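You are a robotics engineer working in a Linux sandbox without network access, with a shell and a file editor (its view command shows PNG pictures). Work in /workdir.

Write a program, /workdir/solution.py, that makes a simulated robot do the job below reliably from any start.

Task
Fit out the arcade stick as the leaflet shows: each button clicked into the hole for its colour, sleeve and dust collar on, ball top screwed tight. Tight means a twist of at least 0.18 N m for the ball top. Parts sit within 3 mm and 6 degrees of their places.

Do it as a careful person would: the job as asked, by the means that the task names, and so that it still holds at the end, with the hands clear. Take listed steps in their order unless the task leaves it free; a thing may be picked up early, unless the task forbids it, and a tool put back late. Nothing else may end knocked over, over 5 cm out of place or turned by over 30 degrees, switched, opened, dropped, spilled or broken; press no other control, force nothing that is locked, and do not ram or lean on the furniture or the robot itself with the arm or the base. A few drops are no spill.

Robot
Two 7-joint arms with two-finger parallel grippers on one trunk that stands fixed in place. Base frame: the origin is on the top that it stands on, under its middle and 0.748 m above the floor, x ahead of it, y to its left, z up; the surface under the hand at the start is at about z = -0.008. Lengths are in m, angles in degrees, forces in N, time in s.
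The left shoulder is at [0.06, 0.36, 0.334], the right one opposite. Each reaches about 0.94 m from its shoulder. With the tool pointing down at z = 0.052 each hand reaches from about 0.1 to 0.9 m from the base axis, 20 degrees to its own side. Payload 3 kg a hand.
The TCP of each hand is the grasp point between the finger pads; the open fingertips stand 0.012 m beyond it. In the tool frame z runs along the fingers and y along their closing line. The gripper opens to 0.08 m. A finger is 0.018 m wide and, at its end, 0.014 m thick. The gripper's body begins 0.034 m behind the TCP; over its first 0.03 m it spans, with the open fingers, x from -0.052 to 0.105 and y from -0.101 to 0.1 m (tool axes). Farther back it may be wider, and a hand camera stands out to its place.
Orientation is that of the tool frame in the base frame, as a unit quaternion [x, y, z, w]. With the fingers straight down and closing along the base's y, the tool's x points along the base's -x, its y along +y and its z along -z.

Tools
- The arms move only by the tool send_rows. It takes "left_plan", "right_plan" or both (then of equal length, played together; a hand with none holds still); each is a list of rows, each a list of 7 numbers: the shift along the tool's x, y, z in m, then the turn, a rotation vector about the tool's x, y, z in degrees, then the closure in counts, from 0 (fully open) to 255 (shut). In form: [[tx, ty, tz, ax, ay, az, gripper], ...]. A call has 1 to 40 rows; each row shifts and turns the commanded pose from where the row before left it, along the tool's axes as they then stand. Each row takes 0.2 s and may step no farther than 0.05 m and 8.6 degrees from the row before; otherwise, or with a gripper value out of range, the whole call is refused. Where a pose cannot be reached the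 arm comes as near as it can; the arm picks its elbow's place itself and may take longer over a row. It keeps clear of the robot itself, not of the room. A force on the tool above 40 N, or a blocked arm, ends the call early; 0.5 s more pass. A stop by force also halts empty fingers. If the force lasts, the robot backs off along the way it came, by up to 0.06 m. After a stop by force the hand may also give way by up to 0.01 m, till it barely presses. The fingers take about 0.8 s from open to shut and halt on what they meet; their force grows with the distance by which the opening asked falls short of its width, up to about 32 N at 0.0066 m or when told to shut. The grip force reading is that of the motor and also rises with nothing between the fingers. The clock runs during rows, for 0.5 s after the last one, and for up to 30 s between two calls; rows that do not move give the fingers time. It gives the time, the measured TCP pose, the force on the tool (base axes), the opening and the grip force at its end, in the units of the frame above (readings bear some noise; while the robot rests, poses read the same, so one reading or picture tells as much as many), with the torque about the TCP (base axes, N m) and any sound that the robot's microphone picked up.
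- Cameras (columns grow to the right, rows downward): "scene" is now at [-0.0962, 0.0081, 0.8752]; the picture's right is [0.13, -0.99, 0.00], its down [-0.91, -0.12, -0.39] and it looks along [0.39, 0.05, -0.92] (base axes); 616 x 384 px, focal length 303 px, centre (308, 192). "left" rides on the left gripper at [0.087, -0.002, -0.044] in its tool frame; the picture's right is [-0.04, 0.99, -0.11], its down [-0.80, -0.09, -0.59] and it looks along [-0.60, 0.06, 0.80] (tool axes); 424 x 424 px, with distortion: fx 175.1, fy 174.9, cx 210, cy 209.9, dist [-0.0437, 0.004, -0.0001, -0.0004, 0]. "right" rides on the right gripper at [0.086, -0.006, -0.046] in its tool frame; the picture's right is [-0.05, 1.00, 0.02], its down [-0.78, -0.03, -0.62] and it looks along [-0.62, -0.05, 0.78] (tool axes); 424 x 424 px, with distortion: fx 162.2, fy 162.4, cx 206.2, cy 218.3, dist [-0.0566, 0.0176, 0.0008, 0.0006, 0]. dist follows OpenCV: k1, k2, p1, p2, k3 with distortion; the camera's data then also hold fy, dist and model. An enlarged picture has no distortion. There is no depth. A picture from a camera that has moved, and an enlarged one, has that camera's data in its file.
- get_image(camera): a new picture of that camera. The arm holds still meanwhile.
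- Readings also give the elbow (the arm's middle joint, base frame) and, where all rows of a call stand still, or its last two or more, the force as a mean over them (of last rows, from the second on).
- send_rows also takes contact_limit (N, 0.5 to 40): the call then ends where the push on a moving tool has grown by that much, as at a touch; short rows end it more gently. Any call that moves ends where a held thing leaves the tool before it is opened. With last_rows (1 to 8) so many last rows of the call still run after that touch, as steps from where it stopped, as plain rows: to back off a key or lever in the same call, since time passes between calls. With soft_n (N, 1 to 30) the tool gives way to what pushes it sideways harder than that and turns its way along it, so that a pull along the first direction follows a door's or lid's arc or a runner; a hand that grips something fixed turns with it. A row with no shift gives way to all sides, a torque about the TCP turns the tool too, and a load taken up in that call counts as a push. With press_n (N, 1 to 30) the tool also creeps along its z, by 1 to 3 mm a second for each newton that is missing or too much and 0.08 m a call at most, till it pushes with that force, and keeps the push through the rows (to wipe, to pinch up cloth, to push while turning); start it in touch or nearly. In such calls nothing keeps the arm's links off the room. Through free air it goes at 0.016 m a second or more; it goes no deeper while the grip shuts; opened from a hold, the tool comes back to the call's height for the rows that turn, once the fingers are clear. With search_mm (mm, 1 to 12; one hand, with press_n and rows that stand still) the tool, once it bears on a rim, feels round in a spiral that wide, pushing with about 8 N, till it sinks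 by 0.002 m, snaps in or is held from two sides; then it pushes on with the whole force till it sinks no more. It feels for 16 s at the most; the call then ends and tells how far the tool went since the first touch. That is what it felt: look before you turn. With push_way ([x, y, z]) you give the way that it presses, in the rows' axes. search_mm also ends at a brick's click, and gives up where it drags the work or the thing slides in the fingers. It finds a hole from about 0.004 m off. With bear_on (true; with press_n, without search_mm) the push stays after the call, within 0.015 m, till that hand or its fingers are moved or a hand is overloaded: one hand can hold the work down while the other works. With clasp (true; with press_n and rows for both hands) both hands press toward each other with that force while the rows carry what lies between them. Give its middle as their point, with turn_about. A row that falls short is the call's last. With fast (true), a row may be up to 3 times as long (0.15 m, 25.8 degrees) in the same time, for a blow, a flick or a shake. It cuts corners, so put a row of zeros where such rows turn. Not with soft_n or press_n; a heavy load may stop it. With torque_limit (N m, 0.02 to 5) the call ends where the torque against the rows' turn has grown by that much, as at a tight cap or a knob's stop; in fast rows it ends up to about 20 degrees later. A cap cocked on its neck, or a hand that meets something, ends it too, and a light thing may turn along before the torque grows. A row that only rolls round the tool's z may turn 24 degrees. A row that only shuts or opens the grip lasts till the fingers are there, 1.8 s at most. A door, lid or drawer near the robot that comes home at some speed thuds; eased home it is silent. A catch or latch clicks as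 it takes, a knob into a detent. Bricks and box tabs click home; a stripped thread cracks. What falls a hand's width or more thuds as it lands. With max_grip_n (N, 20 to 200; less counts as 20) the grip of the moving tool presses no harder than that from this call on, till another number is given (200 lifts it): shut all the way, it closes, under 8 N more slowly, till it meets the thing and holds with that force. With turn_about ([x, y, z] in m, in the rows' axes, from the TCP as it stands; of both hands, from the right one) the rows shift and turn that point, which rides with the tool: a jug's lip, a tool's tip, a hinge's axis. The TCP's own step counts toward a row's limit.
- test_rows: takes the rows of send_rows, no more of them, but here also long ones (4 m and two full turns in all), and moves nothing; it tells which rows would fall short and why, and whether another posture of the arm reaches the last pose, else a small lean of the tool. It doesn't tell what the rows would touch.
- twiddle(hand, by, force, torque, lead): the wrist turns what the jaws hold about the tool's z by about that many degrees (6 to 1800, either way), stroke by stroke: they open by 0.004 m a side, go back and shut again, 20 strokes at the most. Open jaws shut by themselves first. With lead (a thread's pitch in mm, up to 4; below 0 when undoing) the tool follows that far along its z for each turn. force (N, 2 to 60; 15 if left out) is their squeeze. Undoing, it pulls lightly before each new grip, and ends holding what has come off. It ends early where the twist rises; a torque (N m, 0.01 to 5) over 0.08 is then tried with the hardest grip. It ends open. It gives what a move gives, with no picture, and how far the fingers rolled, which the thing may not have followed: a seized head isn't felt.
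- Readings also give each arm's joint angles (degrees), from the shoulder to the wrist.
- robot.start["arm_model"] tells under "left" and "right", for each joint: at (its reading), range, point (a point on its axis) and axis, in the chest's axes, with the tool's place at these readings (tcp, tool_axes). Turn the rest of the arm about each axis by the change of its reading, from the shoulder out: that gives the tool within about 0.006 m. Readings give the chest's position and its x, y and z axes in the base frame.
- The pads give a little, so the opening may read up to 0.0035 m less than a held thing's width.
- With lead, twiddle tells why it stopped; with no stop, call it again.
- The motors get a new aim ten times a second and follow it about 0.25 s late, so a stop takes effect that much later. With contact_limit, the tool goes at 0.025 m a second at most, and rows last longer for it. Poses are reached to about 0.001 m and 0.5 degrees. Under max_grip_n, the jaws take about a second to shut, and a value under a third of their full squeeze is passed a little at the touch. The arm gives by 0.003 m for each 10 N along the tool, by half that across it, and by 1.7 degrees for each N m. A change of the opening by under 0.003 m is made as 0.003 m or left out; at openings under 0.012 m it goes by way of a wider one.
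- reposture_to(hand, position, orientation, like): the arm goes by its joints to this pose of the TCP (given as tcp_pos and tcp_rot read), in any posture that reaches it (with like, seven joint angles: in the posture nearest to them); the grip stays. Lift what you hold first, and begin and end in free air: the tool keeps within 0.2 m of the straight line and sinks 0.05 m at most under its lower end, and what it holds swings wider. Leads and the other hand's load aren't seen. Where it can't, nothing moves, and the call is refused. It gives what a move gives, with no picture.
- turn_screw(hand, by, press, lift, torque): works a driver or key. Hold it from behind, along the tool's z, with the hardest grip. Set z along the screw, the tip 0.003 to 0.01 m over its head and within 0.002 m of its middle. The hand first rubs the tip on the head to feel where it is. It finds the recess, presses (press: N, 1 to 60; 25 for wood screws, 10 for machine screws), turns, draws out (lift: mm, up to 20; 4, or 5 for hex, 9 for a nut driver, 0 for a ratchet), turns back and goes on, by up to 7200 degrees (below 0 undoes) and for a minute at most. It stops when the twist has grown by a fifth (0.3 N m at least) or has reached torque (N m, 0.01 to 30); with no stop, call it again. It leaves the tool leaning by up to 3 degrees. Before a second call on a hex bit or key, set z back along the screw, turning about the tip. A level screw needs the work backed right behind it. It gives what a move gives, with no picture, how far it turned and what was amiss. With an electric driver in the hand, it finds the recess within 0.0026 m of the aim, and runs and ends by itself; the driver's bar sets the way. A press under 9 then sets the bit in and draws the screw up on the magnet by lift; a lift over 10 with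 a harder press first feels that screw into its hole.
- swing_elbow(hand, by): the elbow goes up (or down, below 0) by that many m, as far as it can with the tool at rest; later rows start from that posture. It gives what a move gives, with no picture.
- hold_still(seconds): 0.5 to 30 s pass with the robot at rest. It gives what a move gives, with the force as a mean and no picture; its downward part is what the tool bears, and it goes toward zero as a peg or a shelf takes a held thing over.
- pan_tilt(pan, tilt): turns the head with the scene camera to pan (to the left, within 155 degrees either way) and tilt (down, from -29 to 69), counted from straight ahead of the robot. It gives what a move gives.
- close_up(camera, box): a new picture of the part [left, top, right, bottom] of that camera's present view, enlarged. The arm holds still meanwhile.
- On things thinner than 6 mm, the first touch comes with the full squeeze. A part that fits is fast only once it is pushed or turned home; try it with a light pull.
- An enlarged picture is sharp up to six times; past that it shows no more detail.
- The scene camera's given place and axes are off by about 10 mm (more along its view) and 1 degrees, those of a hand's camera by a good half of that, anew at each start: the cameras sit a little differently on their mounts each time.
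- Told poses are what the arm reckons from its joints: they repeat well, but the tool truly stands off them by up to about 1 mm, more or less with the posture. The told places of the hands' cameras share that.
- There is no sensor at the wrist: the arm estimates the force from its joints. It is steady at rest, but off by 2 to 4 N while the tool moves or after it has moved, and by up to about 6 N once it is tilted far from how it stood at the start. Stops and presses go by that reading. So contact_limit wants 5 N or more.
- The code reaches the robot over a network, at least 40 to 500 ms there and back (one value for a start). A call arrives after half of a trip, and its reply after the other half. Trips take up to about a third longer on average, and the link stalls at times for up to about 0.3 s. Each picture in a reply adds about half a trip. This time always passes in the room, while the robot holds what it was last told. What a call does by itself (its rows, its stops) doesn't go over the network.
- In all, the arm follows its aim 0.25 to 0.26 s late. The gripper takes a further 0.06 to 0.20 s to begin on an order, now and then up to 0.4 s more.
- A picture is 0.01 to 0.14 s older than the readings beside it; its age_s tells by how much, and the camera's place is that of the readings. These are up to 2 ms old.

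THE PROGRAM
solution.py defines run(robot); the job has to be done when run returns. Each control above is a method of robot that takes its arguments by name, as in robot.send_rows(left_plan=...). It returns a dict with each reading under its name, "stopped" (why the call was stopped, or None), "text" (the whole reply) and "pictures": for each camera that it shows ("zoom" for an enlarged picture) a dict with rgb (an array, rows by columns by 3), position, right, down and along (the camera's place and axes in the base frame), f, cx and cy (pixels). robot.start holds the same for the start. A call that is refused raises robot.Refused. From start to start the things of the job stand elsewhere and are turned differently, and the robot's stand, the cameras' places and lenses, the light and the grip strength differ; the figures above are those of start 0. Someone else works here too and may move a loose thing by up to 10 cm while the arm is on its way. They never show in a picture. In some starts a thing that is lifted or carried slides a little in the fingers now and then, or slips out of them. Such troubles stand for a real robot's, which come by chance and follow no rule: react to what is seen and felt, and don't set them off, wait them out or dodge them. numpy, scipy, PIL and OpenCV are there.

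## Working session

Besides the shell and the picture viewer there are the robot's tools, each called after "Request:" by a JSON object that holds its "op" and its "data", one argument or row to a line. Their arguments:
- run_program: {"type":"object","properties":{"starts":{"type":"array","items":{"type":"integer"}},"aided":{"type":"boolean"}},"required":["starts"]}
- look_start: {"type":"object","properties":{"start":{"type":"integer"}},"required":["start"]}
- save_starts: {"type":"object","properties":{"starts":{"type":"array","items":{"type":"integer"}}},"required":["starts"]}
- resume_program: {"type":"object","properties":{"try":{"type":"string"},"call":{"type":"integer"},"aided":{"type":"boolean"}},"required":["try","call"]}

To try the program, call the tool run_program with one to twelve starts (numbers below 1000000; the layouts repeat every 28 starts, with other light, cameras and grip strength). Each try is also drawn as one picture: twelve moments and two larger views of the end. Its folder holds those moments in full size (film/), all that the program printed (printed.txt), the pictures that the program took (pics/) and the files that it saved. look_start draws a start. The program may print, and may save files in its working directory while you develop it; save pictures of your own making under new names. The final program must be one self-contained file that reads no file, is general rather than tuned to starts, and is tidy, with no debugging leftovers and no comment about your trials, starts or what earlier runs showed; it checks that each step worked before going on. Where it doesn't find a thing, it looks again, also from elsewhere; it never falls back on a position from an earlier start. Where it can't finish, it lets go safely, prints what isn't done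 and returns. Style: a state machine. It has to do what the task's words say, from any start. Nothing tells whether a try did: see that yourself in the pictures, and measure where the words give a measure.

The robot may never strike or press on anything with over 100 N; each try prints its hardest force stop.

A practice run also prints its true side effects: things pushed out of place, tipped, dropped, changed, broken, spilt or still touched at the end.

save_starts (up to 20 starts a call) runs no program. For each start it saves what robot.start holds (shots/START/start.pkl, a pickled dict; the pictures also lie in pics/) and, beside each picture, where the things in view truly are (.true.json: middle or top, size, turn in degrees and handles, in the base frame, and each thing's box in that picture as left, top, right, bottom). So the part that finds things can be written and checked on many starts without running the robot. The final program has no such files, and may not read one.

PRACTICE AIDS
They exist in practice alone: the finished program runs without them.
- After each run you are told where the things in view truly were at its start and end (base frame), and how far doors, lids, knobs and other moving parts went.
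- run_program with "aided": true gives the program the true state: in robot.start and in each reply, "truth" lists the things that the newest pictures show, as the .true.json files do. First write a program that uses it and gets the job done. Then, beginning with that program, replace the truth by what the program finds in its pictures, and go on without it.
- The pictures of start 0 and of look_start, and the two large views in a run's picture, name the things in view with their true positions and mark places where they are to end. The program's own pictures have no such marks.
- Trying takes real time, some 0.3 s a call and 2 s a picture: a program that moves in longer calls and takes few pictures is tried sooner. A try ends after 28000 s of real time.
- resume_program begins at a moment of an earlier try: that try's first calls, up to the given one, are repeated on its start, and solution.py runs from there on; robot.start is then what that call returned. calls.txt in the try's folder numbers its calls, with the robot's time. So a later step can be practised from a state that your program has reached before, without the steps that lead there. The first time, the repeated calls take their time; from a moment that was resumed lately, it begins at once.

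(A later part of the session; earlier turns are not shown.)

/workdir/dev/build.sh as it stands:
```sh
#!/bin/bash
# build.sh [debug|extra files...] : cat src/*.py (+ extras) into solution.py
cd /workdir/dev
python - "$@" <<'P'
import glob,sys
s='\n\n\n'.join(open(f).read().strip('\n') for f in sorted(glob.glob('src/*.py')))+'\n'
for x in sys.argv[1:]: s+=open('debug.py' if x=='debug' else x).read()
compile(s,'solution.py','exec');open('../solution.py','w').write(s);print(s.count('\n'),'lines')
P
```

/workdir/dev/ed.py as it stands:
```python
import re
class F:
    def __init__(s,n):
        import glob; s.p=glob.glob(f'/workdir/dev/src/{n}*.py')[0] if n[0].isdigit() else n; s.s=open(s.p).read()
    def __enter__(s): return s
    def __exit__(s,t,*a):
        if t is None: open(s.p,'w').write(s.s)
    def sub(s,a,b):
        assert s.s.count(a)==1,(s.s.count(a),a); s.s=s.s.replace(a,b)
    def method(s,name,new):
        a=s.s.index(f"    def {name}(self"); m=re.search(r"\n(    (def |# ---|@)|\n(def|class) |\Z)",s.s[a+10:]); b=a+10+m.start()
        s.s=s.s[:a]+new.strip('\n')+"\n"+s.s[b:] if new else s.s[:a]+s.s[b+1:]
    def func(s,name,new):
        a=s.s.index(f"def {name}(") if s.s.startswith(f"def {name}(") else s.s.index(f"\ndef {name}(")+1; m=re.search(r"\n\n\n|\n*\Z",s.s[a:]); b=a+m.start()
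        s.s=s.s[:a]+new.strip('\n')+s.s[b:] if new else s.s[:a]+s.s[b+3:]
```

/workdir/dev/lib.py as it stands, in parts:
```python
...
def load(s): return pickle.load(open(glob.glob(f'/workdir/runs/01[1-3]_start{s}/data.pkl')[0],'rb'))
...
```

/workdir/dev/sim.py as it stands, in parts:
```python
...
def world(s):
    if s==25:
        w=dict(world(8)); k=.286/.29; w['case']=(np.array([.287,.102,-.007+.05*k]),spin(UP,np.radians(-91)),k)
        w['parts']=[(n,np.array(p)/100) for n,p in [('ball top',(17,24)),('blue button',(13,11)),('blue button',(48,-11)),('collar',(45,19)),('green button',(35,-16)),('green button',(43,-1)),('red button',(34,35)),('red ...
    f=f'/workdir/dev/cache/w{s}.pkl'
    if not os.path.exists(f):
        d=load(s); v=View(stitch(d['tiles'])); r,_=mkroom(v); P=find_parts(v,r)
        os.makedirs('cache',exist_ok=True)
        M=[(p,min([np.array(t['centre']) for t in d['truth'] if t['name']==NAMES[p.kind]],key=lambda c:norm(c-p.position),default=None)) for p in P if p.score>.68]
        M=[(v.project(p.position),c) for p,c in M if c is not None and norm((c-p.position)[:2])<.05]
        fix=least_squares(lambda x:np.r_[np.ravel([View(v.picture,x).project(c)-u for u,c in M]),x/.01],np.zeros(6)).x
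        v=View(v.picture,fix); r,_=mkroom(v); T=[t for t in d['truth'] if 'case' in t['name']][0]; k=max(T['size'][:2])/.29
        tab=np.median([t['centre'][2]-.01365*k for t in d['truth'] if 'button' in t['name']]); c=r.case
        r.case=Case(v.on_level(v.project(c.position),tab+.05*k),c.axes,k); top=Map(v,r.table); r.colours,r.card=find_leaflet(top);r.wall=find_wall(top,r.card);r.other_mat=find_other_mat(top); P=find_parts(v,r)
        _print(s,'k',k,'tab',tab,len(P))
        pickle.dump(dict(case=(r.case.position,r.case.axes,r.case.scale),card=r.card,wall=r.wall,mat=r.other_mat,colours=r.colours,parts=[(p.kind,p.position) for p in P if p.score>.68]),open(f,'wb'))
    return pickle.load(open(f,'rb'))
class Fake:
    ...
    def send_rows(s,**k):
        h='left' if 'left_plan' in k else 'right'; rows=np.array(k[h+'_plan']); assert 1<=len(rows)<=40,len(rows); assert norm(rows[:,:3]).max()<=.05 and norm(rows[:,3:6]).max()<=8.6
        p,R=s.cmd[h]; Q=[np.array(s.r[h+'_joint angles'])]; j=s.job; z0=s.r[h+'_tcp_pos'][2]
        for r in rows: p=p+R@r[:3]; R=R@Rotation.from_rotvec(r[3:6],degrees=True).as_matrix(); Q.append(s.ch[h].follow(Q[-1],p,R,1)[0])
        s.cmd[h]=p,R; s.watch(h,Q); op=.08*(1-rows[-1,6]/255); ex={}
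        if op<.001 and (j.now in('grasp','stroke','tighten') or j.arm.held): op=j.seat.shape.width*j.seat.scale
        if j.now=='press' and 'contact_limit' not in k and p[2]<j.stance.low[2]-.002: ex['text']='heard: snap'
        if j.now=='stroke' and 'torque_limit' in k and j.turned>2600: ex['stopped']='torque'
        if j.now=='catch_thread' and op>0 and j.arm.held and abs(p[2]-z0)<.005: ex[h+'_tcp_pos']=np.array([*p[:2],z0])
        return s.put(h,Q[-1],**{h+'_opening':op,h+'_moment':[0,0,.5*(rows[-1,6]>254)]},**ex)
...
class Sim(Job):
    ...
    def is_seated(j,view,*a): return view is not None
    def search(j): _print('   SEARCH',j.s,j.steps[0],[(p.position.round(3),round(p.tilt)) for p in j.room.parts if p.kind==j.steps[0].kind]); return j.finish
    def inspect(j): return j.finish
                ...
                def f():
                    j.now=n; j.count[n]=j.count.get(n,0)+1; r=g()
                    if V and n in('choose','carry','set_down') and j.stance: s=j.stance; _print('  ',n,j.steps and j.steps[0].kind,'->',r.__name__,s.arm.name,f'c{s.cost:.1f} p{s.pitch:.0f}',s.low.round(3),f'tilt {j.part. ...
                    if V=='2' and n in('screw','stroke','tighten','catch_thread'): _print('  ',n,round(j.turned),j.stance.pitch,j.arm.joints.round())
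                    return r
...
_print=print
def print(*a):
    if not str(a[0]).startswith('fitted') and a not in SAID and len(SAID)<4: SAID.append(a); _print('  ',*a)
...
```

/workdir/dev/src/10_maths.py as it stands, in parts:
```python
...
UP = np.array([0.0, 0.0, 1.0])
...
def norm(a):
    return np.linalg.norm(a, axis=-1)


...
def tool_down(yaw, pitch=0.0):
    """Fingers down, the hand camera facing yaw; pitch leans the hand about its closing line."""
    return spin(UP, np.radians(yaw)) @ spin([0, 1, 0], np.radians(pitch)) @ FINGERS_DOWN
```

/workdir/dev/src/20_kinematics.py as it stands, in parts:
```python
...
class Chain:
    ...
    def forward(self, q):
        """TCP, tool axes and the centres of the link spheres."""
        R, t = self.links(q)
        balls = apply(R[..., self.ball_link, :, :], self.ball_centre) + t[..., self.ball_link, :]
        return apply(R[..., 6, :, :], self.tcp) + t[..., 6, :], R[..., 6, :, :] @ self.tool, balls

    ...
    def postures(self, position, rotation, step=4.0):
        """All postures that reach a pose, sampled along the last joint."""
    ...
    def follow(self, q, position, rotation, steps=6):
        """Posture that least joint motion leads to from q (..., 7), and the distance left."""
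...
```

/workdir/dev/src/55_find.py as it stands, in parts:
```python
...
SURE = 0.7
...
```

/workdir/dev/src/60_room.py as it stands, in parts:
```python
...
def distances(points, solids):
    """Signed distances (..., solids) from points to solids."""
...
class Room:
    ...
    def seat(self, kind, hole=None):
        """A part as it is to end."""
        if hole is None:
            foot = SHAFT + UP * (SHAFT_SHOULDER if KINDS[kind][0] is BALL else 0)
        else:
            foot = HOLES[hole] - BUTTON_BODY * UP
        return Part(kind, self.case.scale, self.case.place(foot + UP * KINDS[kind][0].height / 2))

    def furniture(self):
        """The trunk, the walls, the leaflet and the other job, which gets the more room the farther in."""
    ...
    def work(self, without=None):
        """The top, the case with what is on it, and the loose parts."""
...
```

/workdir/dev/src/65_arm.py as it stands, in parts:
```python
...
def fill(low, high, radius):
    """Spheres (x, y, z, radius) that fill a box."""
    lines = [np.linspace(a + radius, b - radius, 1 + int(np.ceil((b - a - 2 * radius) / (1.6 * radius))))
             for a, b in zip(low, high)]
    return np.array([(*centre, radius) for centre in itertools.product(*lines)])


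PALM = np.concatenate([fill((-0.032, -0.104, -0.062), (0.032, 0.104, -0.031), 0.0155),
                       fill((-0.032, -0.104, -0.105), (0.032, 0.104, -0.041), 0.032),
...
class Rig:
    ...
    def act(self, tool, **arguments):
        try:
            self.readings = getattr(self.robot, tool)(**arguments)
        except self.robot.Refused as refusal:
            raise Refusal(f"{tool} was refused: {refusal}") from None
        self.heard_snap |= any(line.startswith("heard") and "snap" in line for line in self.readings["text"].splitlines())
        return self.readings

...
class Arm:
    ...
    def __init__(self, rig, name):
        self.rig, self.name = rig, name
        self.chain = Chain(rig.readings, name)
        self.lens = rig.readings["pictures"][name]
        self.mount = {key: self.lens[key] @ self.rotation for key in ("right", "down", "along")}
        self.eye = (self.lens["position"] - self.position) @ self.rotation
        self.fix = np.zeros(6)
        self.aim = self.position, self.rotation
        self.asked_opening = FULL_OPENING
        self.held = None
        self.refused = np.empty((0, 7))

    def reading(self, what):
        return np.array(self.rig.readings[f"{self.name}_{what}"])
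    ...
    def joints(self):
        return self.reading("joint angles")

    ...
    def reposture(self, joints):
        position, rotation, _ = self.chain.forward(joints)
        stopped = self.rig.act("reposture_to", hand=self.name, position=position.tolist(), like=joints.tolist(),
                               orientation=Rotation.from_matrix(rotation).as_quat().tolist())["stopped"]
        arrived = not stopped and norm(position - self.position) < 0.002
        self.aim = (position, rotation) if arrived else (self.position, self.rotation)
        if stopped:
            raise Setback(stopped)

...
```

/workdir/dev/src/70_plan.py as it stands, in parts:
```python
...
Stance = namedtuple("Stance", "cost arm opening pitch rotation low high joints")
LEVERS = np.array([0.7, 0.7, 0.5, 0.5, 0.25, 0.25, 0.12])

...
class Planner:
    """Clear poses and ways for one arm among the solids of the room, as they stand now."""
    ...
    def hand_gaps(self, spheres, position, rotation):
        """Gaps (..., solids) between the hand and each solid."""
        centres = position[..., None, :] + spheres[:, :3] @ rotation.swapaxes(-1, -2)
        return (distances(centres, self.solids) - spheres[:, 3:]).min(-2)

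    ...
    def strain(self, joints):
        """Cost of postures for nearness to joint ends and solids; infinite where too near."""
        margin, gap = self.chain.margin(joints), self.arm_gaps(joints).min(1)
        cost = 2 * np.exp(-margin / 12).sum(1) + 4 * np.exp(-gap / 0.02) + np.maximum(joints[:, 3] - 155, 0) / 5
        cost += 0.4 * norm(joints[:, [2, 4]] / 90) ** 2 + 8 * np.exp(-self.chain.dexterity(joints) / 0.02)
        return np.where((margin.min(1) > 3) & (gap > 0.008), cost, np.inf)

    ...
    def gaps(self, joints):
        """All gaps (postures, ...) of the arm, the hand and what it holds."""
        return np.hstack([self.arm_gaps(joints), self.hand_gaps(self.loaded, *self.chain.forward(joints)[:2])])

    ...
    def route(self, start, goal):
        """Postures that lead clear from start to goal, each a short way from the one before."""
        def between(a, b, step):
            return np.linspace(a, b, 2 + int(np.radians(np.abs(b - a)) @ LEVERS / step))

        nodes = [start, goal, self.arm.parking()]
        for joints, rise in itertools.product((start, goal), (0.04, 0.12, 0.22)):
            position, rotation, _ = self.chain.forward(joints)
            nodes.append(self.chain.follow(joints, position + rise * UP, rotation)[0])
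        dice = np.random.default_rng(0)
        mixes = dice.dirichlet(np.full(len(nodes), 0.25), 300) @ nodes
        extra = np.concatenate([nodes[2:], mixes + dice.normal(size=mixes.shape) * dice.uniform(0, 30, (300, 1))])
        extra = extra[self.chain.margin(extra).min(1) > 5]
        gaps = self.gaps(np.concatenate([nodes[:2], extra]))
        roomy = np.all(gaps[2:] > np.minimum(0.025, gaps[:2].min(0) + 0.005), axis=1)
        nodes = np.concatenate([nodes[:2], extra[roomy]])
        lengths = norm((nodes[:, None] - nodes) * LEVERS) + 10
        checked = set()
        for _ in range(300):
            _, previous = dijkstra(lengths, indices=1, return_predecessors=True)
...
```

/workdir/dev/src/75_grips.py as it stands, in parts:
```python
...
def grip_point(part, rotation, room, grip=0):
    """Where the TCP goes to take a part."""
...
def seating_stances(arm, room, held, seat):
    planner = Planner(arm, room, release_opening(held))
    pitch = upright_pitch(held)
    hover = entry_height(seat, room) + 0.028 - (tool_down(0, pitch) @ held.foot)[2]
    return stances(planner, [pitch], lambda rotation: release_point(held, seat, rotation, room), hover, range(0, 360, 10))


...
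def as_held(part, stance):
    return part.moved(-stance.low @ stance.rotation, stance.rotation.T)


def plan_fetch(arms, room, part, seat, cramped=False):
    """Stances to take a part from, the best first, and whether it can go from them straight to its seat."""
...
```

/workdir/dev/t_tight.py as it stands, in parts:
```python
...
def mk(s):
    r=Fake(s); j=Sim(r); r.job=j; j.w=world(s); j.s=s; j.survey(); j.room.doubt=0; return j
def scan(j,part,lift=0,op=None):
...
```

```bash
cd /workdir/dev && python - <<'P'
from ed import F
with F('70') as f:
    f.sub("""        for joints, rise in itertools.product((start, goal), (0.04, 0.12, 0.22)):
            position, rotation, _ = self.chain.forward(joints)
            nodes.append(self.chain.follow(joints, position + rise * UP, rotation)[0])
""","""        for joints, retreat in itertools.product((start, goal), RETREATS):
            position, rotation, _ = self.chain.forward(joints)
            nodes.append(self.chain.follow(joints, position + retreat, rotation)[0])
""")
    f.sub("LEVERS = ","RETREATS = [(0, 0, 0.04), (0, 0, 0.12), (0, 0, 0.22), (0.08, 0, 0.04), (0.2, 0, 0.12)]\nLEVERS = ")
with F('sim.py') as f:
    f.sub("op=j.seat.shape.width*j.seat.scale","op=j.part.shape.width*j.seat.scale")
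    f.sub("if p.kind==j.steps[0].kind]); return j.finish","if p.kind==j.steps[0].kind]); return j.finish if j.count['search']>1 else j.choose")
P
export OMP_NUM_THREADS=1; V=1 python sim.py 25 10 2>&1 | grep -v "carry.*insert\|choose.*c[0-9]\..* p" | uniq | tail -60;  python sim.py 0 1 3 4 5 6 7 8 9 11 12 14 19 21 22 | cut -c1-120
```

```text
   choose yellow button -> approach right c13.9 p0 [0.124 0.015 0.027] tilt 0
   choose red button -> approach left c11.1 p-20 [-0.017 -0.133  0.023] tilt 0
   choose red button -> approach left c11.4 p10 [-0.017 -0.133  0.023] tilt 0
   choose red button -> approach left c11.8 p20 [-0.017 -0.133  0.023] tilt 0
   choose green button -> approach right c11.5 p30 [0.08  0.067 0.023] tilt 0
10 ok [7, 7] calls 356 (0.0019, 'grasp') {'set_down': 0, 'screw': 1, 'stroke': 18, 'recover': 0} 78s
   carry yellow button -> set_down right c6.6 p0 [0.16  0.03  0.016] tilt 0
   choose yellow button -> approach right c28.7 p54 [0.095 0.022 0.026] tilt 0
   SEARCH 25 Step(kind='ball top', hole=None) [(array([0.17 , 0.24 , 0.009]), 0)]
   not done: ball top
25 LEFT 1 [7, 7] calls 247 (0.0019, 'insert') {'set_down': 1, 'screw': 0, 'stroke': 0, 'recover': 2} 80s
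1 ok [7, 7] calls 338 (0.0018, 'insert') {'set_down': 0, 'screw': 1, 'stroke': 17, 'recover': 0} 37s
0 ok [7, 7] calls 340 (0.0021, 'insert') {'set_down': 0, 'screw': 1, 'stroke': 17, 'recover': 0} 47s
3 ok [7, 7] calls 341 (0.0016, 'grasp') {'set_down': 0, 'screw': 1, 'stroke': 17, 'recover': 0} 29s
4 ok [7, 7] calls 340 (0.0022, 'insert') {'set_down': 0, 'screw': 1, 'stroke': 17, 'recover': 0} 36s
5 ok [7, 7] calls 350 (0.0017, 'insert') {'set_down': 0, 'screw': 1, 'stroke': 17, 'recover': 0} 35s
6 ok [7, 7] calls 344 (0.0018, 'insert') {'set_down': 0, 'screw': 2, 'stroke': 17, 'recover': 0} 33s
8 ok [7, 7] calls 325 (0.0017, 'grasp') {'set_down': 0, 'screw': 1, 'stroke': 17, 'recover': 0} 35s
9 ok [7, 7] calls 323 (0.0018, 'insert') {'set_down': 0, 'screw': 1, 'stroke': 17, 'recover': 0} 32s
11 ok [7, 7] calls 322 (0.0019, 'grasp') {'set_down': 0, 'screw': 1, 'stroke': 17, 'recover': 0} 32s
   carry: no clear way was found for the arm
   finish: no clear way was found for the arm
   not done: sleeve
   not done: collar
7 LEFT 3 [7, 7] calls 225 (-0.0538, 'set_down') {'set_down': 1, 'screw': 0, 'stroke': 0, 'recover': 0} 139s
12 ok [7, 7] calls 328 (0.0022, 'insert') {'set_down': 0, 'screw': 1, 'stroke': 17, 'recover': 0} 30s
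14 ok [7, 7] calls 361 (0.0021, 'insert') {'set_down': 0, 'screw': 3, 'stroke': 18, 'recover': 0} 35s
19 ok [7, 7] calls 330 (0.0018, 'insert') {'set_down': 0, 'screw': 1, 'stroke': 17, 'recover': 0} 36s
21 ok [7, 7] calls 320 (0.0019, 'insert') {'set_down': 0, 'screw': 1, 'stroke': 17, 'recover': 0} 29s
22 ok [7, 7] calls 337 (0.0016, 'grasp') {'set_down': 0, 'screw': 1, 'stroke': 17, 'recover': 0} 37s
```

```bash
cd /workdir/dev && OMP_NUM_THREADS=1 python - <<'P'
from t_tight import *
from builtins import print as _print
j=mk(25); room=j.room; room.case.fitted={h:'red' for h in range(8)}; room.on_shaft=['sleeve','collar']
p=[p for p in room.parts if p.kind=='ball top'][0]; room.parts=[p]; scan(j,p,.004,.042); _print(len(room.furniture()),len(room.work()))
j=mk(7); room=j.room; room.case.fitted={h:'red' for h in range(8)}
room.parts=[p for p in room.parts if 'button' not in p.kind]; p=[p for p in room.parts if p.kind=='sleeve'][0]; seat=room.seat('sleeve'); _print(p.position,seat.position)
T,d=plan_fetch(j.arms,room,p,seat)
for t in T[:3]: _print(t.arm.name,round(t.cost,1),t.pitch,t.joints.round(),t.high)
t=T[0]; arm=t.arm; arm.held=as_held(p,t); room.parts.remove(p); P=Planner(arm,room,.014)
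g=P.gaps(t.joints[None])[0]; _print(np.sort(g)[:5],np.argsort(g)[:5],len(P.solids))
S=seating_stances(arm,room,arm.held,seat)
for s in S[:3]: g=P.gaps(s.joints[None])[0]; _print(s.joints.round(),np.sort(g)[:4],np.argsort(g)[:4])
P
```

```text
   left 0 0 low 7.5 18 way 7.5 18 arm 45.9 6
   left 0 355 low 7.5 18 way 7.5 18 arm 45.9 6
   left 10 170 low 7.0 18 way 7.0 18 arm 18.7 6
   left 10 165 low 6.9 18 way 6.9 18 arm 16.6 6
   left 10 175 low 6.9 18 way 6.9 18 arm 21.1 6
   left 10 160 low 6.9 18 way 6.9 18 arm 14.7 6
17 22
[-0.0818 -0.1445  0.0081] [0.3474 0.2609 0.0619]
right 7.1 -10 [129.  10.  11. 151. 153. -25. -45.] [-0.0818 -0.1445  0.1031]
right 7.1 -10 [116.  12.  22. 149. 152. -28. -31.] [-0.0818 -0.1445  0.1031]
right 7.4 -10 [140.   8.   0. 153. 153. -22. -60.] [-0.0818 -0.1445  0.1031]
[0.0426 0.0567 0.0817 0.0852 0.0858] [ 3 69 78 64 70] 60
[ 47.  37.  18.  98.  -2.  45. -77.] [0.0262 0.0628 0.0888 0.0891] [80 79 59 90]
[ 50.  37.  15.  96.   1.  47. -89.] [0.0262 0.0628 0.0888 0.0891] [80 79 59 90]
[ 54.  36.  11.  99.   4.  42. -70.] [0.0262 0.0628 0.0833 0.0888] [80 79 38 59]
```

```bash
cd /workdir/dev && python - <<'P'
import json
j=json.load(open(f'../shots/25/pics/000_scene.true.json')); j=j if isinstance(j,list) else j.get('things',j)
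print([t['centre'] for t in j if 'ball' in t['name']])
P
OMP_NUM_THREADS=1 python - <<'P'
from t_tight import *
from builtins import print as _print
j=mk(25); room=j.room; room.case.fitted={h:'red' for h in range(8)}; room.on_shaft=['sleeve','collar']
p=[p for p in room.parts if p.kind=='ball top'][0]; room.parts=[p]; A=j.arms; j.arms=A[1:]; scan(j,p,.004,.042)
arm=A[0]; P=Planner(arm,room,.042,without=p)
for yaw,pitch in((0,0),(170,10),(0,-10),(170,20)):
    R=tool_down(yaw,pitch); low=grip_point(p,R,room,1); q=arm.chain.postures(low,R,6); s=P.strain(q); b=q[s.argmin()]; _print(yaw,pitch,len(q),s.min(),b.round(),arm.chain.follow(b,low+.08*UP,R)[0].round(),P.hand_gaps(P.hand,low,R).min())
P
```

```text
[[0.166, 0.235, 0.009]]
   right 10 355 low 1.0 18 way 1.0 18 arm 43.7 38
   right 10 350 low 1.0 18 way 1.0 18 arm 44.4 38
   right 10 345 low 1.0 18 way 1.0 18 arm 45.0 38
   right 10 0 low 1.0 18 way 1.0 18 arm 42.8 38
   right 10 10 low 0.9 18 way 0.9 18 arm 40.3 38
   right 10 5 low 0.9 18 way 0.9 18 arm 41.7 38
0 0 16 6.298509984698525 [ 73.  17.  -8. 166. 148.   4. -83.] [ -22.   -6.   61.  168.  199.  -15. -159.] 0.0074665303081274045
170 10 8 8.880540185436871 [  40.   13.    1.  171. -155.   13.    7.] [  14.  -49.  -50.  198. -142.   22.  -84.] 0.006942358627915382
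0 -10 12 8.254274815316977 [  44.   13.   -3.  170. -151.   13. -167.] [  34.  -60.  -40.  205.  -71.   41. -288.] 0.003329934298992157Traceback (most recent call last):
  File "<stdin>", line 7, in <module>
ValueError: attempt to get argmin of an empty sequence
```

```bash
cd /workdir/dev && python - <<'P'
from ed import F
with F('65') as f:
    f.sub("fill((-0.032, -0.104, -0.062), (0.032, 0.104, -0.031), 0.0155)","fill((-0.032, -0.103, -0.0535), (0.032, 0.103, -0.0335), 0.01)")
    f.sub("        self.refused = np.empty((0, 7))\n","        self.refused = np.empty((0, 7))\n        self.visited = []\n")
    f.sub("""        position, rotation, _ = self.chain.forward(joints)
        stopped = self.rig.act("reposture_to\"""","""        position, rotation, _ = self.chain.forward(joints)
        self.visited = self.visited[-11:] + [self.joints]
        stopped = self.rig.act("reposture_to\"""")
with F('70') as f:
    f.sub("extra = np.concatenate([nodes[2:], mixes + ","extra = np.concatenate([nodes[2:] + self.arm.visited, mixes + ")
with F('sim.py') as f: f.sub("('ball top',(17,24))","('ball top',(16.6,23.5))")
P
cat t_find.py; OMP_NUM_THREADS=1 python t_find.py 2>&1 | cut -c1-200
```

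```text
from lib import *
ims=[]
for s in STARTS:
    d=load(s);t0=time.time()
    v=View(stitch(d['tiles']));r,top=mkroom(v);w,a=r.wall;m=r.other_mat;t2=time.time()
    P=find_parts(v,r)
    print(s,round(time.time()-t2,1),' '.join('%s%s%d'%(p.kind[:2],'/%d/'%p.tilt if p.tilt>1 else '',100*p.score) for p in P))
    im=(255*(top.rgb/255)**.7).astype(np.uint8).copy();I=lambda p:tuple(top.pixels(np.array(p)).astype(int).tolist())
    for x in np.arange(-.4,.4,.04): cv2.circle(im,I(w+x*np.array([np.cos(a),np.sin(a),0])),4,(255,0,0),-1)
    if m is not None: cv2.polylines(im,[top.pixels(m).astype(int)],True,(255,255,0),3)
    for p in P: cv2.circle(im,I(p.position),30,(255,0,255),3)
    ims.append(cv2.resize(im[::-1,::-1].transpose(1,0,2),None,fx=.3,fy=.3,interpolation=cv2.INTER_AREA))
mont(ims,5)
0 3.3 gr88 ba87 bl84 re83 re83 gr83 co83 bl82 ye77 ye76
1 2.9 sl100 bl89 ye89 co89 re89 re87 bl87 ba87 ye83 gr80 gr78
2 3.1 ba100 sl97 bl93 re90 co88 ye87 gr87 ye85 bl81 re77 gr76
3 3.0 sl94 ye92 bl90 re89 co88 ba87 gr83 ye80 bl79 re79 gr77
4 3.6 ba93 re88 re87 ye87 bl85 ye84 co82 gr81 bl77 gr77
5 3.2 ba96 sl92 co90 ye88 gr86 re84 ye83 bl82 gr80 bl76
6 3.4 ba92 co91 bl89 sl88 ye86 gr85 gr84 bl83 ye82 re81 re77
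7 4.4 ba92 bl89 co89 bl89 ye89 re87 re87 ye86 gr83 gr81 sl62
8 3.0 re98 ba94 sl90 co87 bl87 re86 ye86 ye85 gr85 bl83 gr79
9 3.4 sl100 ba92 re90 gr88 bl87 re86 co85 bl85 ye83 ye83 gr82
10 2.8 ye96 co93 sl92 gr87 gr86 ba85 bl83 re83 ye82 re81 bl78
11 3.2 re95 re93 sl93 ye90 bl90 bl89 ye85 co83 ba82 gr78 gr76
12 3.9 co92 sl91 bl90 ba89 ye89 ye88 bl86 gr80 re80 gr79 re78
14 3.1 ba94 bl94 sl94 ye93 co92 bl89 re87 re85 ye84 gr84 gr83
19 3.2 sl97 ba92 re91 ye90 co90 bl88 re86 bl84 ye83 gr80 gr75
21 3.1 ba96 sl94 ye91 co89 ye86 gr85 bl83 gr82 re82 bl75 re75
22 3.0 ba98 gr91 sl89 bl89 ye87 bl86 gr85 ye83 re82 re77 co76
23 3.3 co95 sl94 gr91 ba91 ye88 bl85 gr84 re83 bl82 ye80 re76
```

```bash
cd /workdir/dev && python - <<'P'
from ed import F
with F('80') as f:
    f.sub("""        parts = [part for part in self.room.parts if part.kind == self.steps[0].kind]
        options = self.ways""","""        parts = [part for part in self.room.parts if part.kind == self.steps[0].kind and (part.score >= SURE or self.tries > 1)]
        options = self.ways""")
    f.sub("""        chance *= np.exp(-(norm(cells - middle) / 0.3) ** 2)
""","""        chance *= np.exp(-(norm(cells - middle) / 0.3) ** 2)
        chance += sum(norm(cells - part.position) < 0.03 for part in room.parts if part.kind == kind)
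""")
    f.sub("""        old = [part for part in room.parts if part is not expected]

        def trust(part):
            if part in fresh:
                return part.score + (part.score >= SURE)
            return part.score - 0.3 * (norm(part.position - middle) < 0.7 * radius)

""","""
        def trust(part):
            if part in fresh:
                return part.score + (part.score >= SURE)
            return part.score - 0.3 * (norm(part.position - middle) < 0.7 * radius)

        old = [part for part in room.parts if part is not expected and trust(part) > SURE - 0.3]
""")
P
python - <<'P'
import pickle
w=pickle.load(open('cache/w7.pkl','rb')); import numpy as np
w['parts']=[(k,p if k!='sleeve' else np.array([.189,.372,0])) for k,p in w['parts']]; pickle.dump(w,open('cache/w7.pkl','wb'))
P
OMP_NUM_THREADS=1 python sim.py 7 25 && ./build.sh debug
```

```text
7 ok [7, 7] calls 332 (0.0023, 'insert') {'set_down': 0, 'screw': 1, 'stroke': 17, 'recover': 0} 27s
   SEARCH 25 Step(kind='ball top', hole=None) [(array([0.166, 0.235, 0.009]), 0)]
   SEARCH 25 Step(kind='ball top', hole=None) [(array([0.166, 0.235, 0.009]), 0)]
   not done: ball top
25 LEFT 1 [7, 7] calls 246 (0.0019, 'insert') {'set_down': 1, 'screw': 0, 'stroke': 0, 'recover': 2} 89s
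2017 lines
```

```bash
cd /workdir/dev && OMP_NUM_THREADS=1 python - <<'P'
from t_tight import *
from builtins import print as _print
j=mk(25); room=j.room; room.case.fitted={h:'red' for h in range(8)}; room.on_shaft=['sleeve','collar']
p=[p for p in room.parts if p.kind=='ball top'][0]; room.parts=[p]; A=j.arms
arm=A[1]; P=Planner(arm,room,.042,without=p)
for yaw,pitch in((0,0),(0,10),(350,10),(0,15),(0,20),(340,15),(180,0),(180,-5),(180,10),(150,0),(130,0),(310,0),(310,10),(310,20),(0,40),(0,50)):
    R=tool_down(yaw,pitch); low=grip_point(p,R,room,1); q=arm.chain.postures(low,R,6); s=P.strain(q); c=low+P.hand[:,:3]@R.T; g=distances(c,P.solids)-P.hand[:,3:]; k=np.argsort(g.min(0))[:2]
    _print(yaw,pitch,round(s.min(),1),[(int(i),round(float(g[:,i].min())*1e3,1),(P.hand[g[:,i].argmin()]*1e3).round().tolist()) for i in k],P.hand_gaps(P.hand,low+.08*UP,R).min())
P
```

```text
0 0 inf [(18, 7.7, [-32.0, 0.0, -56.0, 22.0]), (5, 7.9, [22.0, 93.0, -44.0, 10.0])] 0.011889394149184227
0 10 0.7 [(18, 1.0, [-32.0, 0.0, -56.0, 22.0]), (17, 9.9, [-5.0, 25.0, 8.0, 4.0])] 0.01979934774339199
350 10 0.8 [(18, 1.0, [-32.0, 0.0, -56.0, 22.0]), (17, 9.9, [-5.0, 25.0, 8.0, 4.0])] 0.01922786498069763
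0 15 0.6 [(18, -2.8, [-32.0, 0.0, -56.0, 22.0]), (17, 9.7, [-5.0, 25.0, 8.0, 4.0])] 0.0239471697807312
0 20 0.6 [(18, -6.9, [-32.0, 0.0, -56.0, 22.0]), (17, 9.5, [-5.0, 25.0, 8.0, 4.0])] 0.02818022459745407
340 15 0.7 [(18, -2.8, [-32.0, 0.0, -56.0, 22.0]), (5, 5.9, [94.0, 10.0, -43.0, 16.0])] 0.011239492163062095
180 0 inf [(18, 0.4, [41.0, 10.0, -43.0, 16.0]), (5, 7.9, [-22.0, -93.0, -44.0, 10.0])] 0.011889394149184227
180 -5 1.4 [(18, -8.0, [94.0, -10.0, -43.0, 16.0]), (37, 7.2, [94.0, 10.0, -43.0, 16.0])] 0.015769582018256185
180 10 inf [(5, 0.5, [-22.0, -93.0, -44.0, 10.0]), (6, 4.7, [-22.0, -93.0, -44.0, 10.0])] 0.004695307239890098
150 0 inf [(18, 0.4, [41.0, -10.0, -43.0, 16.0]), (37, 1.0, [94.0, -10.0, -43.0, 16.0])] 0.04409032303094864
130 0 inf [(18, 0.4, [59.0, -10.0, -43.0, 16.0]), (17, 10.7, [-5.0, 25.0, 8.0, 4.0])] 0.04179733234643936
310 0 inf [(5, -19.2, [94.0, -10.0, -69.0, 16.0]), (6, -13.6, [94.0, -10.0, -69.0, 16.0])] -0.013632408514618874
310 10 1.6 [(5, -9.9, [94.0, -10.0, -43.0, 16.0]), (6, -4.3, [94.0, -10.0, -43.0, 16.0])] -0.004284336403012276
310 20 1.2 [(18, -6.5, [-32.0, 0.0, -56.0, 22.0]), (5, 2.0, [94.0, -10.0, -43.0, 16.0])] 0.00763537810742855
0 40 1.5 [(18, -26.3, [-32.0, 0.0, -56.0, 22.0]), (17, 9.3, [-5.0, 25.0, 8.0, 4.0])] 0.04528371036052704
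0 50 inf [(18, -33.0, [-32.0, 0.0, -56.0, 22.0]), (17, 9.7, [-5.0, 25.0, 8.0, 4.0])] 0.042855098724365236
```

```bash
cd /workdir/dev && python - <<'P'
from ed import F
with F('75') as f:
    f.sub("CRAMPED_TIERS = [range(-10, 11, 5), (-25, -20, -15, 15, 20, 25), (-34, -30, *range(30, 63, 2))]","CRAMPED_TIERS = np.array_split(sorted(range(-34, 63, 2), key=abs), 4)")
with F('70') as f:
    f.sub("""        gaps = self.hand_gaps(self.hand, np.linspace(low, high, 6), rotation).min(0)
        if gaps.min() < 0.0015:
            return None
""","""        for way in (low[None], np.linspace(low, high, 6)):
            gaps = self.hand_gaps(self.hand, way, rotation).min(0)
            if gaps.min() < 0.0015:
                return None
""")
P
OMP_NUM_THREADS=1 python sim.py 2 25 && ./build.sh debug
```

```text
2 ok [7, 7] calls 338 (0.002, 'insert') {'set_down': 0, 'screw': 1, 'stroke': 17, 'recover': 0} 47s
25 ok [7, 7] calls 332 (0.0019, 'insert') {'set_down': 1, 'screw': 1, 'stroke': 17, 'recover': 0} 59s
2018 lines
```

Request:
{"op": "run_program", "data": {
  "starts": [0,1,2,4],
  "aided": true
}}

```text
start 0: the program ran to its end; ended at 1312 s after 773 calls; force stops 0; side effects: none; picture: runs/025_start0/film.png
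truly, at the start (base frame, m): arcade stick case middle [0.261, 0.182, 0.036], turned -96.0 degrees; dust collar middle [0.323, -0.047, -0.002], turned -154.0 degrees; blue arcade button middle [0.196, -0.118, 0.006], turned -100.0 degrees; yellow arcade button middle [0.245, -0.143, 0.006], turned -38.0 degrees; red arcade button middle [0.336, 0.422, 0.006], turned -64.0 degrees; green arcade button middle [0.066, 0.173, 0.006], turned -55.0 degrees; red arcade button middle [0.528, -0.144, 0.006], turned -119.0 degrees; green arcade button middle [0.406, 0.325, 0.006], turned 104.0 degrees; blue arcade button middle [0.216, -0.052, 0.006], turned -68.0 degrees; yellow arcade button middle [0.401, 0.072, 0.006], turned 177.0 degrees; ball top middle [0.43, -0.033, 0.009], turned 144.0 degrees; arcade stick leaflet middle [0.563, 0.325, 0.124], turned -87.0 degrees; dust filter middle [0.403, -0.217, -0.004], turned -90.0 degrees; dust filter middle [0.311, -0.216, -0.004], turned -77.0 degrees; white fan middle [0.429, -0.304, -0.001], turned -81.0 degrees; speed knob middle [0.466, -0.363, 0.001], turned 59.0 degrees
truly, at the end (base frame, m): arcade stick case middle [0.261, 0.182, 0.036], turned -96.0 degrees; shaft sleeve middle [0.076, 0.003, 0.006], turned -167.0 degrees; dust collar middle [0.323, -0.047, -0.002], turned -154.0 degrees; blue arcade button middle [0.243, 0.109, 0.039], turned -145.0 degrees; yellow arcade button middle [0.228, 0.07, 0.039], turned -13.0 degrees; red arcade button middle [0.287, 0.099, 0.039], turned -69.0 degrees; green arcade button middle [0.248, 0.15, 0.039], turned 14.0 degrees; red arcade button middle [0.238, 0.192, 0.039], turned -29.0 degrees; green arcade button middle [0.271, 0.061, 0.039], turned 104.0 degrees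; blue arcade button middle [0.281, 0.183, 0.039], turned -37.0 degrees; yellow arcade button middle [0.291, 0.141, 0.039], turned 112.0 degrees; ball top middle [0.43, -0.033, 0.009], turned 144.0 degrees; second window handle middle [0.777, -0.018, 0.529], turned to 0.0 degrees (shut 0.0, open 90.0)
truly, parts that move: second window handle turns from 0 (shut) to 90 (open) degrees: 0 at the start, 0 to 0 on the way, 0 at the end
[104] grasp: row 7 : the held thing left the tool
left Step(kind='sleeve', hole=None) real 947 s cpu 250

start 1: the program did not end by itself; ended at 35192 s after 31021 calls; force stops 0; side effects: as button3 is still touched; picture: runs/025_start1/film.png
truly, at the start (base frame, m): arcade stick case middle [0.329, 0.148, 0.04], turned 105.0 degrees; dust collar middle [0.518, -0.045, 0.005], turned 42.0 degrees; red arcade button middle [0.53, -0.149, 0.013], turned 164.0 degrees; yellow arcade button middle [0.219, -0.232, 0.013], turned 80.0 degrees; green arcade button middle [0.263, 0.384, 0.013], turned -141.0 degrees; blue arcade button middle [0.141, 0.038, 0.013], turned 165.0 degrees; green arcade button middle [0.36, -0.127, 0.013], turned -108.0 degrees; blue arcade button middle [0.16, 0.213, 0.013], turned 125.0 degrees; red arcade button middle [0.432, -0.081, 0.013], turned -17.0 degrees; yellow arcade button middle [0.068, -0.156, 0.013], turned -2.0 degrees; ball top middle [0.365, 0.367, 0.015], turned -26.0 degrees; arcade stick leaflet middle [0.598, 0.236, 0.128], turned -87.0 degrees; second window handle middle [0.8, -0.043, 0.537], turned to 0.0 degrees (shut 0.0, open 90.0); dust filter middle [0.433, -0.263, 0.004], turned -107.0 degrees; white fan middle [0.46, -0.358, 0.007], turned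 -75.0 degrees; speed knob middle [0.519, -0.45, 0.009], turned 73.0 degrees
truly, at the end (base frame, m): arcade stick case middle [0.329, 0.148, 0.04], turned 105.0 degrees; dust collar middle [0.518, -0.045, 0.005], turned 42.0 degrees; red arcade button middle [0.312, 0.142, 0.042], turned 115.0 degrees; green arcade button middle [0.261, 0.459, 0.022], turned -10.0 degrees; green arcade button middle [0.281, 0.21, 0.042], turned -176.0 degrees; red arcade button middle [0.32, 0.216, 0.042], turned -101.0 degrees; yellow arcade button middle [0.321, 0.253, 0.042], turned -38.0 degrees; ball top middle [0.365, 0.367, 0.015], turned -26.0 degrees; arcade stick leaflet middle [0.598, 0.236, 0.128], turned -87.0 degrees
truly, parts that move: second window handle turns from 0 (shut) to 90 (open) degrees: 0 at the start, 0 to 0 on the way, 0 at the end; second window sash turns from 0 (shut) to 80 (open) degrees: 0 at the start, 0 to 0 on the way, 0 at the end
[148] carry: the robot finds no way there
[152] carry: the robot finds no way there
[239] insert: the yellow button has slid in the fingers
[355] carry: row 7 : the held thing left the tool
[433] set_down: the arm can't go down there
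[437] set_down: the arm can't go down there
[441] set_down: the arm can't go down there

start 2: the program ran to its end; ended at 860 s after 582 calls; force stops 1, the hardest at 40 N; side effects: none; picture: runs/025_start2/film.png
truly, at the start (base frame, m): arcade stick case middle [0.26, 0.082, 0.035], turned 177.0 degrees; dust collar middle [0.386, -0.13, -0.001], turned 33.0 degrees; red arcade button middle [0.503, -0.131, 0.007], turned -146.0 degrees; blue arcade button middle [0.133, -0.162, 0.007], turned -117.0 degrees; green arcade button middle [0.078, -0.209, 0.007], turned -130.0 degrees; yellow arcade button middle [0.235, 0.264, 0.007], turned -14.0 degrees; green arcade button middle [0.325, -0.064, 0.007], turned -40.0 degrees; yellow arcade button middle [0.154, 0.223, 0.007], turned 166.0 degrees; red arcade button middle [0.334, -0.172, 0.007], turned -94.0 degrees; blue arcade button middle [0.32, -0.218, 0.007], turned -144.0 degrees; ball top middle [0.432, 0.319, 0.01], turned 98.0 degrees; arcade stick leaflet middle [0.576, 0.177, 0.118], turned -93.0 degrees; dust filter middle [0.364, -0.348, -0.003], turned -98.0 degrees; white fan middle [0.386, -0.445, 0.001], turned -50.0 degrees; dust filter middle [0.275, -0.337, -0.003], turned -126.0 degrees; speed knob middle [0.424, -0.508, 0.002], turned 83.0 degrees
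truly, at the end (base frame, m): arcade stick case middle [0.259, 0.081, 0.035], turned 176.0 degrees; shaft sleeve middle [0.347, 0.075, 0.056], turned -35.0 degrees; dust collar middle [0.347, 0.075, 0.049], turned 38.0 degrees; red arcade button middle [0.26, 0.062, 0.038], turned -162.0 degrees; blue arcade button middle [0.15, 0.109, 0.038], turned -100.0 degrees; green arcade button middle [0.267, 0.103, 0.038], turned -156.0 degrees; yellow arcade button middle [0.143, 0.067, 0.038], turned -23.0 degrees; green arcade button middle [0.18, 0.054, 0.038], turned 28.0 degrees; yellow arcade button middle [0.228, 0.093, 0.038], turned -152.0 degrees; red arcade button middle [0.188, 0.095, 0.038], turned -5.0 degrees; blue arcade button middle [0.22, 0.051, 0.038], turned -29.0 degrees; ball top middle [0.347, 0.075, 0.085], turned -76.0 degrees; second window handle middle [0.745, -0.163, 0.53], turned to 0.0 degrees (shut 0.0, open 90.0); second window sash middle [0.818, -0.267, 0.743], turned to 0.0 degrees (shut 0.0, open 80.0)
truly, parts that move: second window sash turns from 0 (shut) to 80 (open) degrees: 0 at the start, 0 to 0 on the way, 0 at the end; second window handle turns from 0 (shut) to 90 (open) degrees: 0 at the start, 0 to 0 on the way, 0 at the end
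[143] carry: the robot finds no way there
[226] carry: the robot finds no way there
[230] carry: the robot finds no way there
[234] carry: the robot finds no way there
[238] carry: the robot finds no way there
[281] carry: the robot finds no way there
[285] carry: the robot finds no way there
left [] real 694 s cpu 73

start 4: the program ran to its end; ended at 465 s after 309 calls; force stops 0; side effects: none; picture: runs/025_start4/film.png
truly, at the start (base frame, m): arcade stick case middle [0.324, 0.223, 0.035], turned -94.0 degrees; dust collar middle [0.489, 0.26, -0.004], turned -114.0 degrees; red arcade button middle [0.261, 0.003, 0.005], turned 1.0 degrees; blue arcade button middle [0.344, 0.465, 0.005], turned -126.0 degrees; green arcade button middle [0.16, -0.023, 0.005], turned 21.0 degrees; yellow arcade button middle [0.409, 0.44, 0.005], turned -25.0 degrees; green arcade button middle [0.486, 0.04, 0.005], turned -55.0 degrees; yellow arcade button middle [0.082, 0.079, 0.005], turned -79.0 degrees; red arcade button middle [0.476, 0.185, 0.005], turned 180.0 degrees; blue arcade button middle [0.171, 0.262, 0.005], turned -21.0 degrees; ball top middle [0.451, 0.112, 0.008], turned -20.0 degrees; dust filter middle [0.403, -0.12, -0.005], turned -56.0 degrees; dust filter middle [0.316, -0.112, -0.005], turned -75.0 degrees; white fan middle [0.449, -0.197, -0.003], turned -36.0 degrees; arcade stick leaflet middle [0.641, 0.372, 0.114], turned -92.0 degrees; dust filter middle [0.231, -0.106, -0.005], turned -71.0 degrees
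truly, at the end (base frame, m): arcade stick case middle [0.324, 0.223, 0.035], turned -94.0 degrees; dust collar middle [0.489, 0.26, -0.004], turned -114.0 degrees; red arcade button middle [0.344, 0.224, 0.038], turned 14.0 degrees; blue arcade button middle [0.355, 0.182, 0.038], turned -145.0 degrees; green arcade button middle [0.16, -0.023, 0.005], turned 21.0 degrees; yellow arcade button middle [0.409, 0.44, 0.005], turned -25.0 degrees; green arcade button middle [0.352, 0.14, 0.038], turned -125.0 degrees; yellow arcade button middle [0.337, 0.101, 0.038], turned -84.0 degrees; red arcade button middle [0.476, 0.185, 0.005], turned 180.0 degrees; blue arcade button middle [0.171, 0.262, 0.005], turned -21.0 degrees; ball top middle [0.451, 0.112, 0.008], turned -20.0 degrees; second window handle middle [0.802, 0.063, 0.527], turned to 0.0 degrees (shut 0.0, open 90.0)
truly, parts that move: second window handle turns from 0 (shut) to 90 (open) degrees: 0 at the start, 0 to 0 on the way, 0 at the end
left Step(kind='blue button', hole=7) real 309 s cpu 52
```

```bash
cd /workdir/dev; for s in 0 1 2 4; do echo "== $s"; grep -a "PRINT" ../runs/025_start$s/log.txt | cut -c1-110 | awk '{k=$0; sub(/^\[[0-9]+\] /,"",k); if(k!=p) print; p=k}' | head -24; done; du -sh ../runs; df -h /workdir | tail -1
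```

```text
== 0
[96] PRINT fitted: green button
[104] PRINT grasp: stopped in row 7 (right hand): the held thing left the tool; the commanded pose is now the 
[154] PRINT fitted: red button
[189] PRINT fitted: yellow button
[224] PRINT fitted: blue button
[257] PRINT fitted: yellow button
[290] PRINT fitted: blue button
[331] PRINT fitted: green button
[380] PRINT fitted: red button
[773] PRINT not done: sleeve
[773] PRINT not done: collar
[773] PRINT not done: ball top
== 1
[94] PRINT fitted: blue button
[130] PRINT fitted: green button
[148] PRINT carry: the robot finds no way there
[177] PRINT fitted: yellow button
[215] PRINT fitted: red button
[239] PRINT insert: the yellow button has slid in the fingers
[268] PRINT fitted: yellow button
[308] PRINT fitted: red button
[344] PRINT fitted: blue button
[355] PRINT carry: stopped in row 7 (right hand): the held thing left the tool; the commanded pose is now the 
[433] PRINT set_down: the arm can't go down there
[466] PRINT finish: the arm can't go down there
== 2
[96] PRINT fitted: yellow button
[129] PRINT fitted: green button
[143] PRINT carry: the robot finds no way there
[173] PRINT fitted: blue button
[208] PRINT fitted: red button
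[226] PRINT carry: the robot finds no way there
[265] PRINT fitted: blue button
[281] PRINT carry: the robot finds no way there
[309] PRINT fitted: red button
[348] PRINT carry: the robot finds no way there
[383] PRINT fitted: yellow button
[402] PRINT carry: stopped in row 13 (left hand): the arm was blocked; the commanded pose is now the measured 
[430] PRINT fitted: green button
[457] PRINT fitted: sleeve
[481] PRINT fitted: collar
[579] PRINT fitted: ball top
== 4
[95] PRINT fitted: yellow button
[129] PRINT fitted: green button
[175] PRINT fitted: blue button
[215] PRINT fitted: red button
[309] PRINT not done: blue button in hole 8
[309] PRINT not done: red button in hole 7
[309] PRINT not done: yellow button in hole 6
[309] PRINT not done: green button in hole 5
[309] PRINT not done: sleeve
[309] PRINT not done: collar
[309] PRINT not done: ball top
1.2G	../runs
/dev/vda        252G  2.6G   79G   4% /
```

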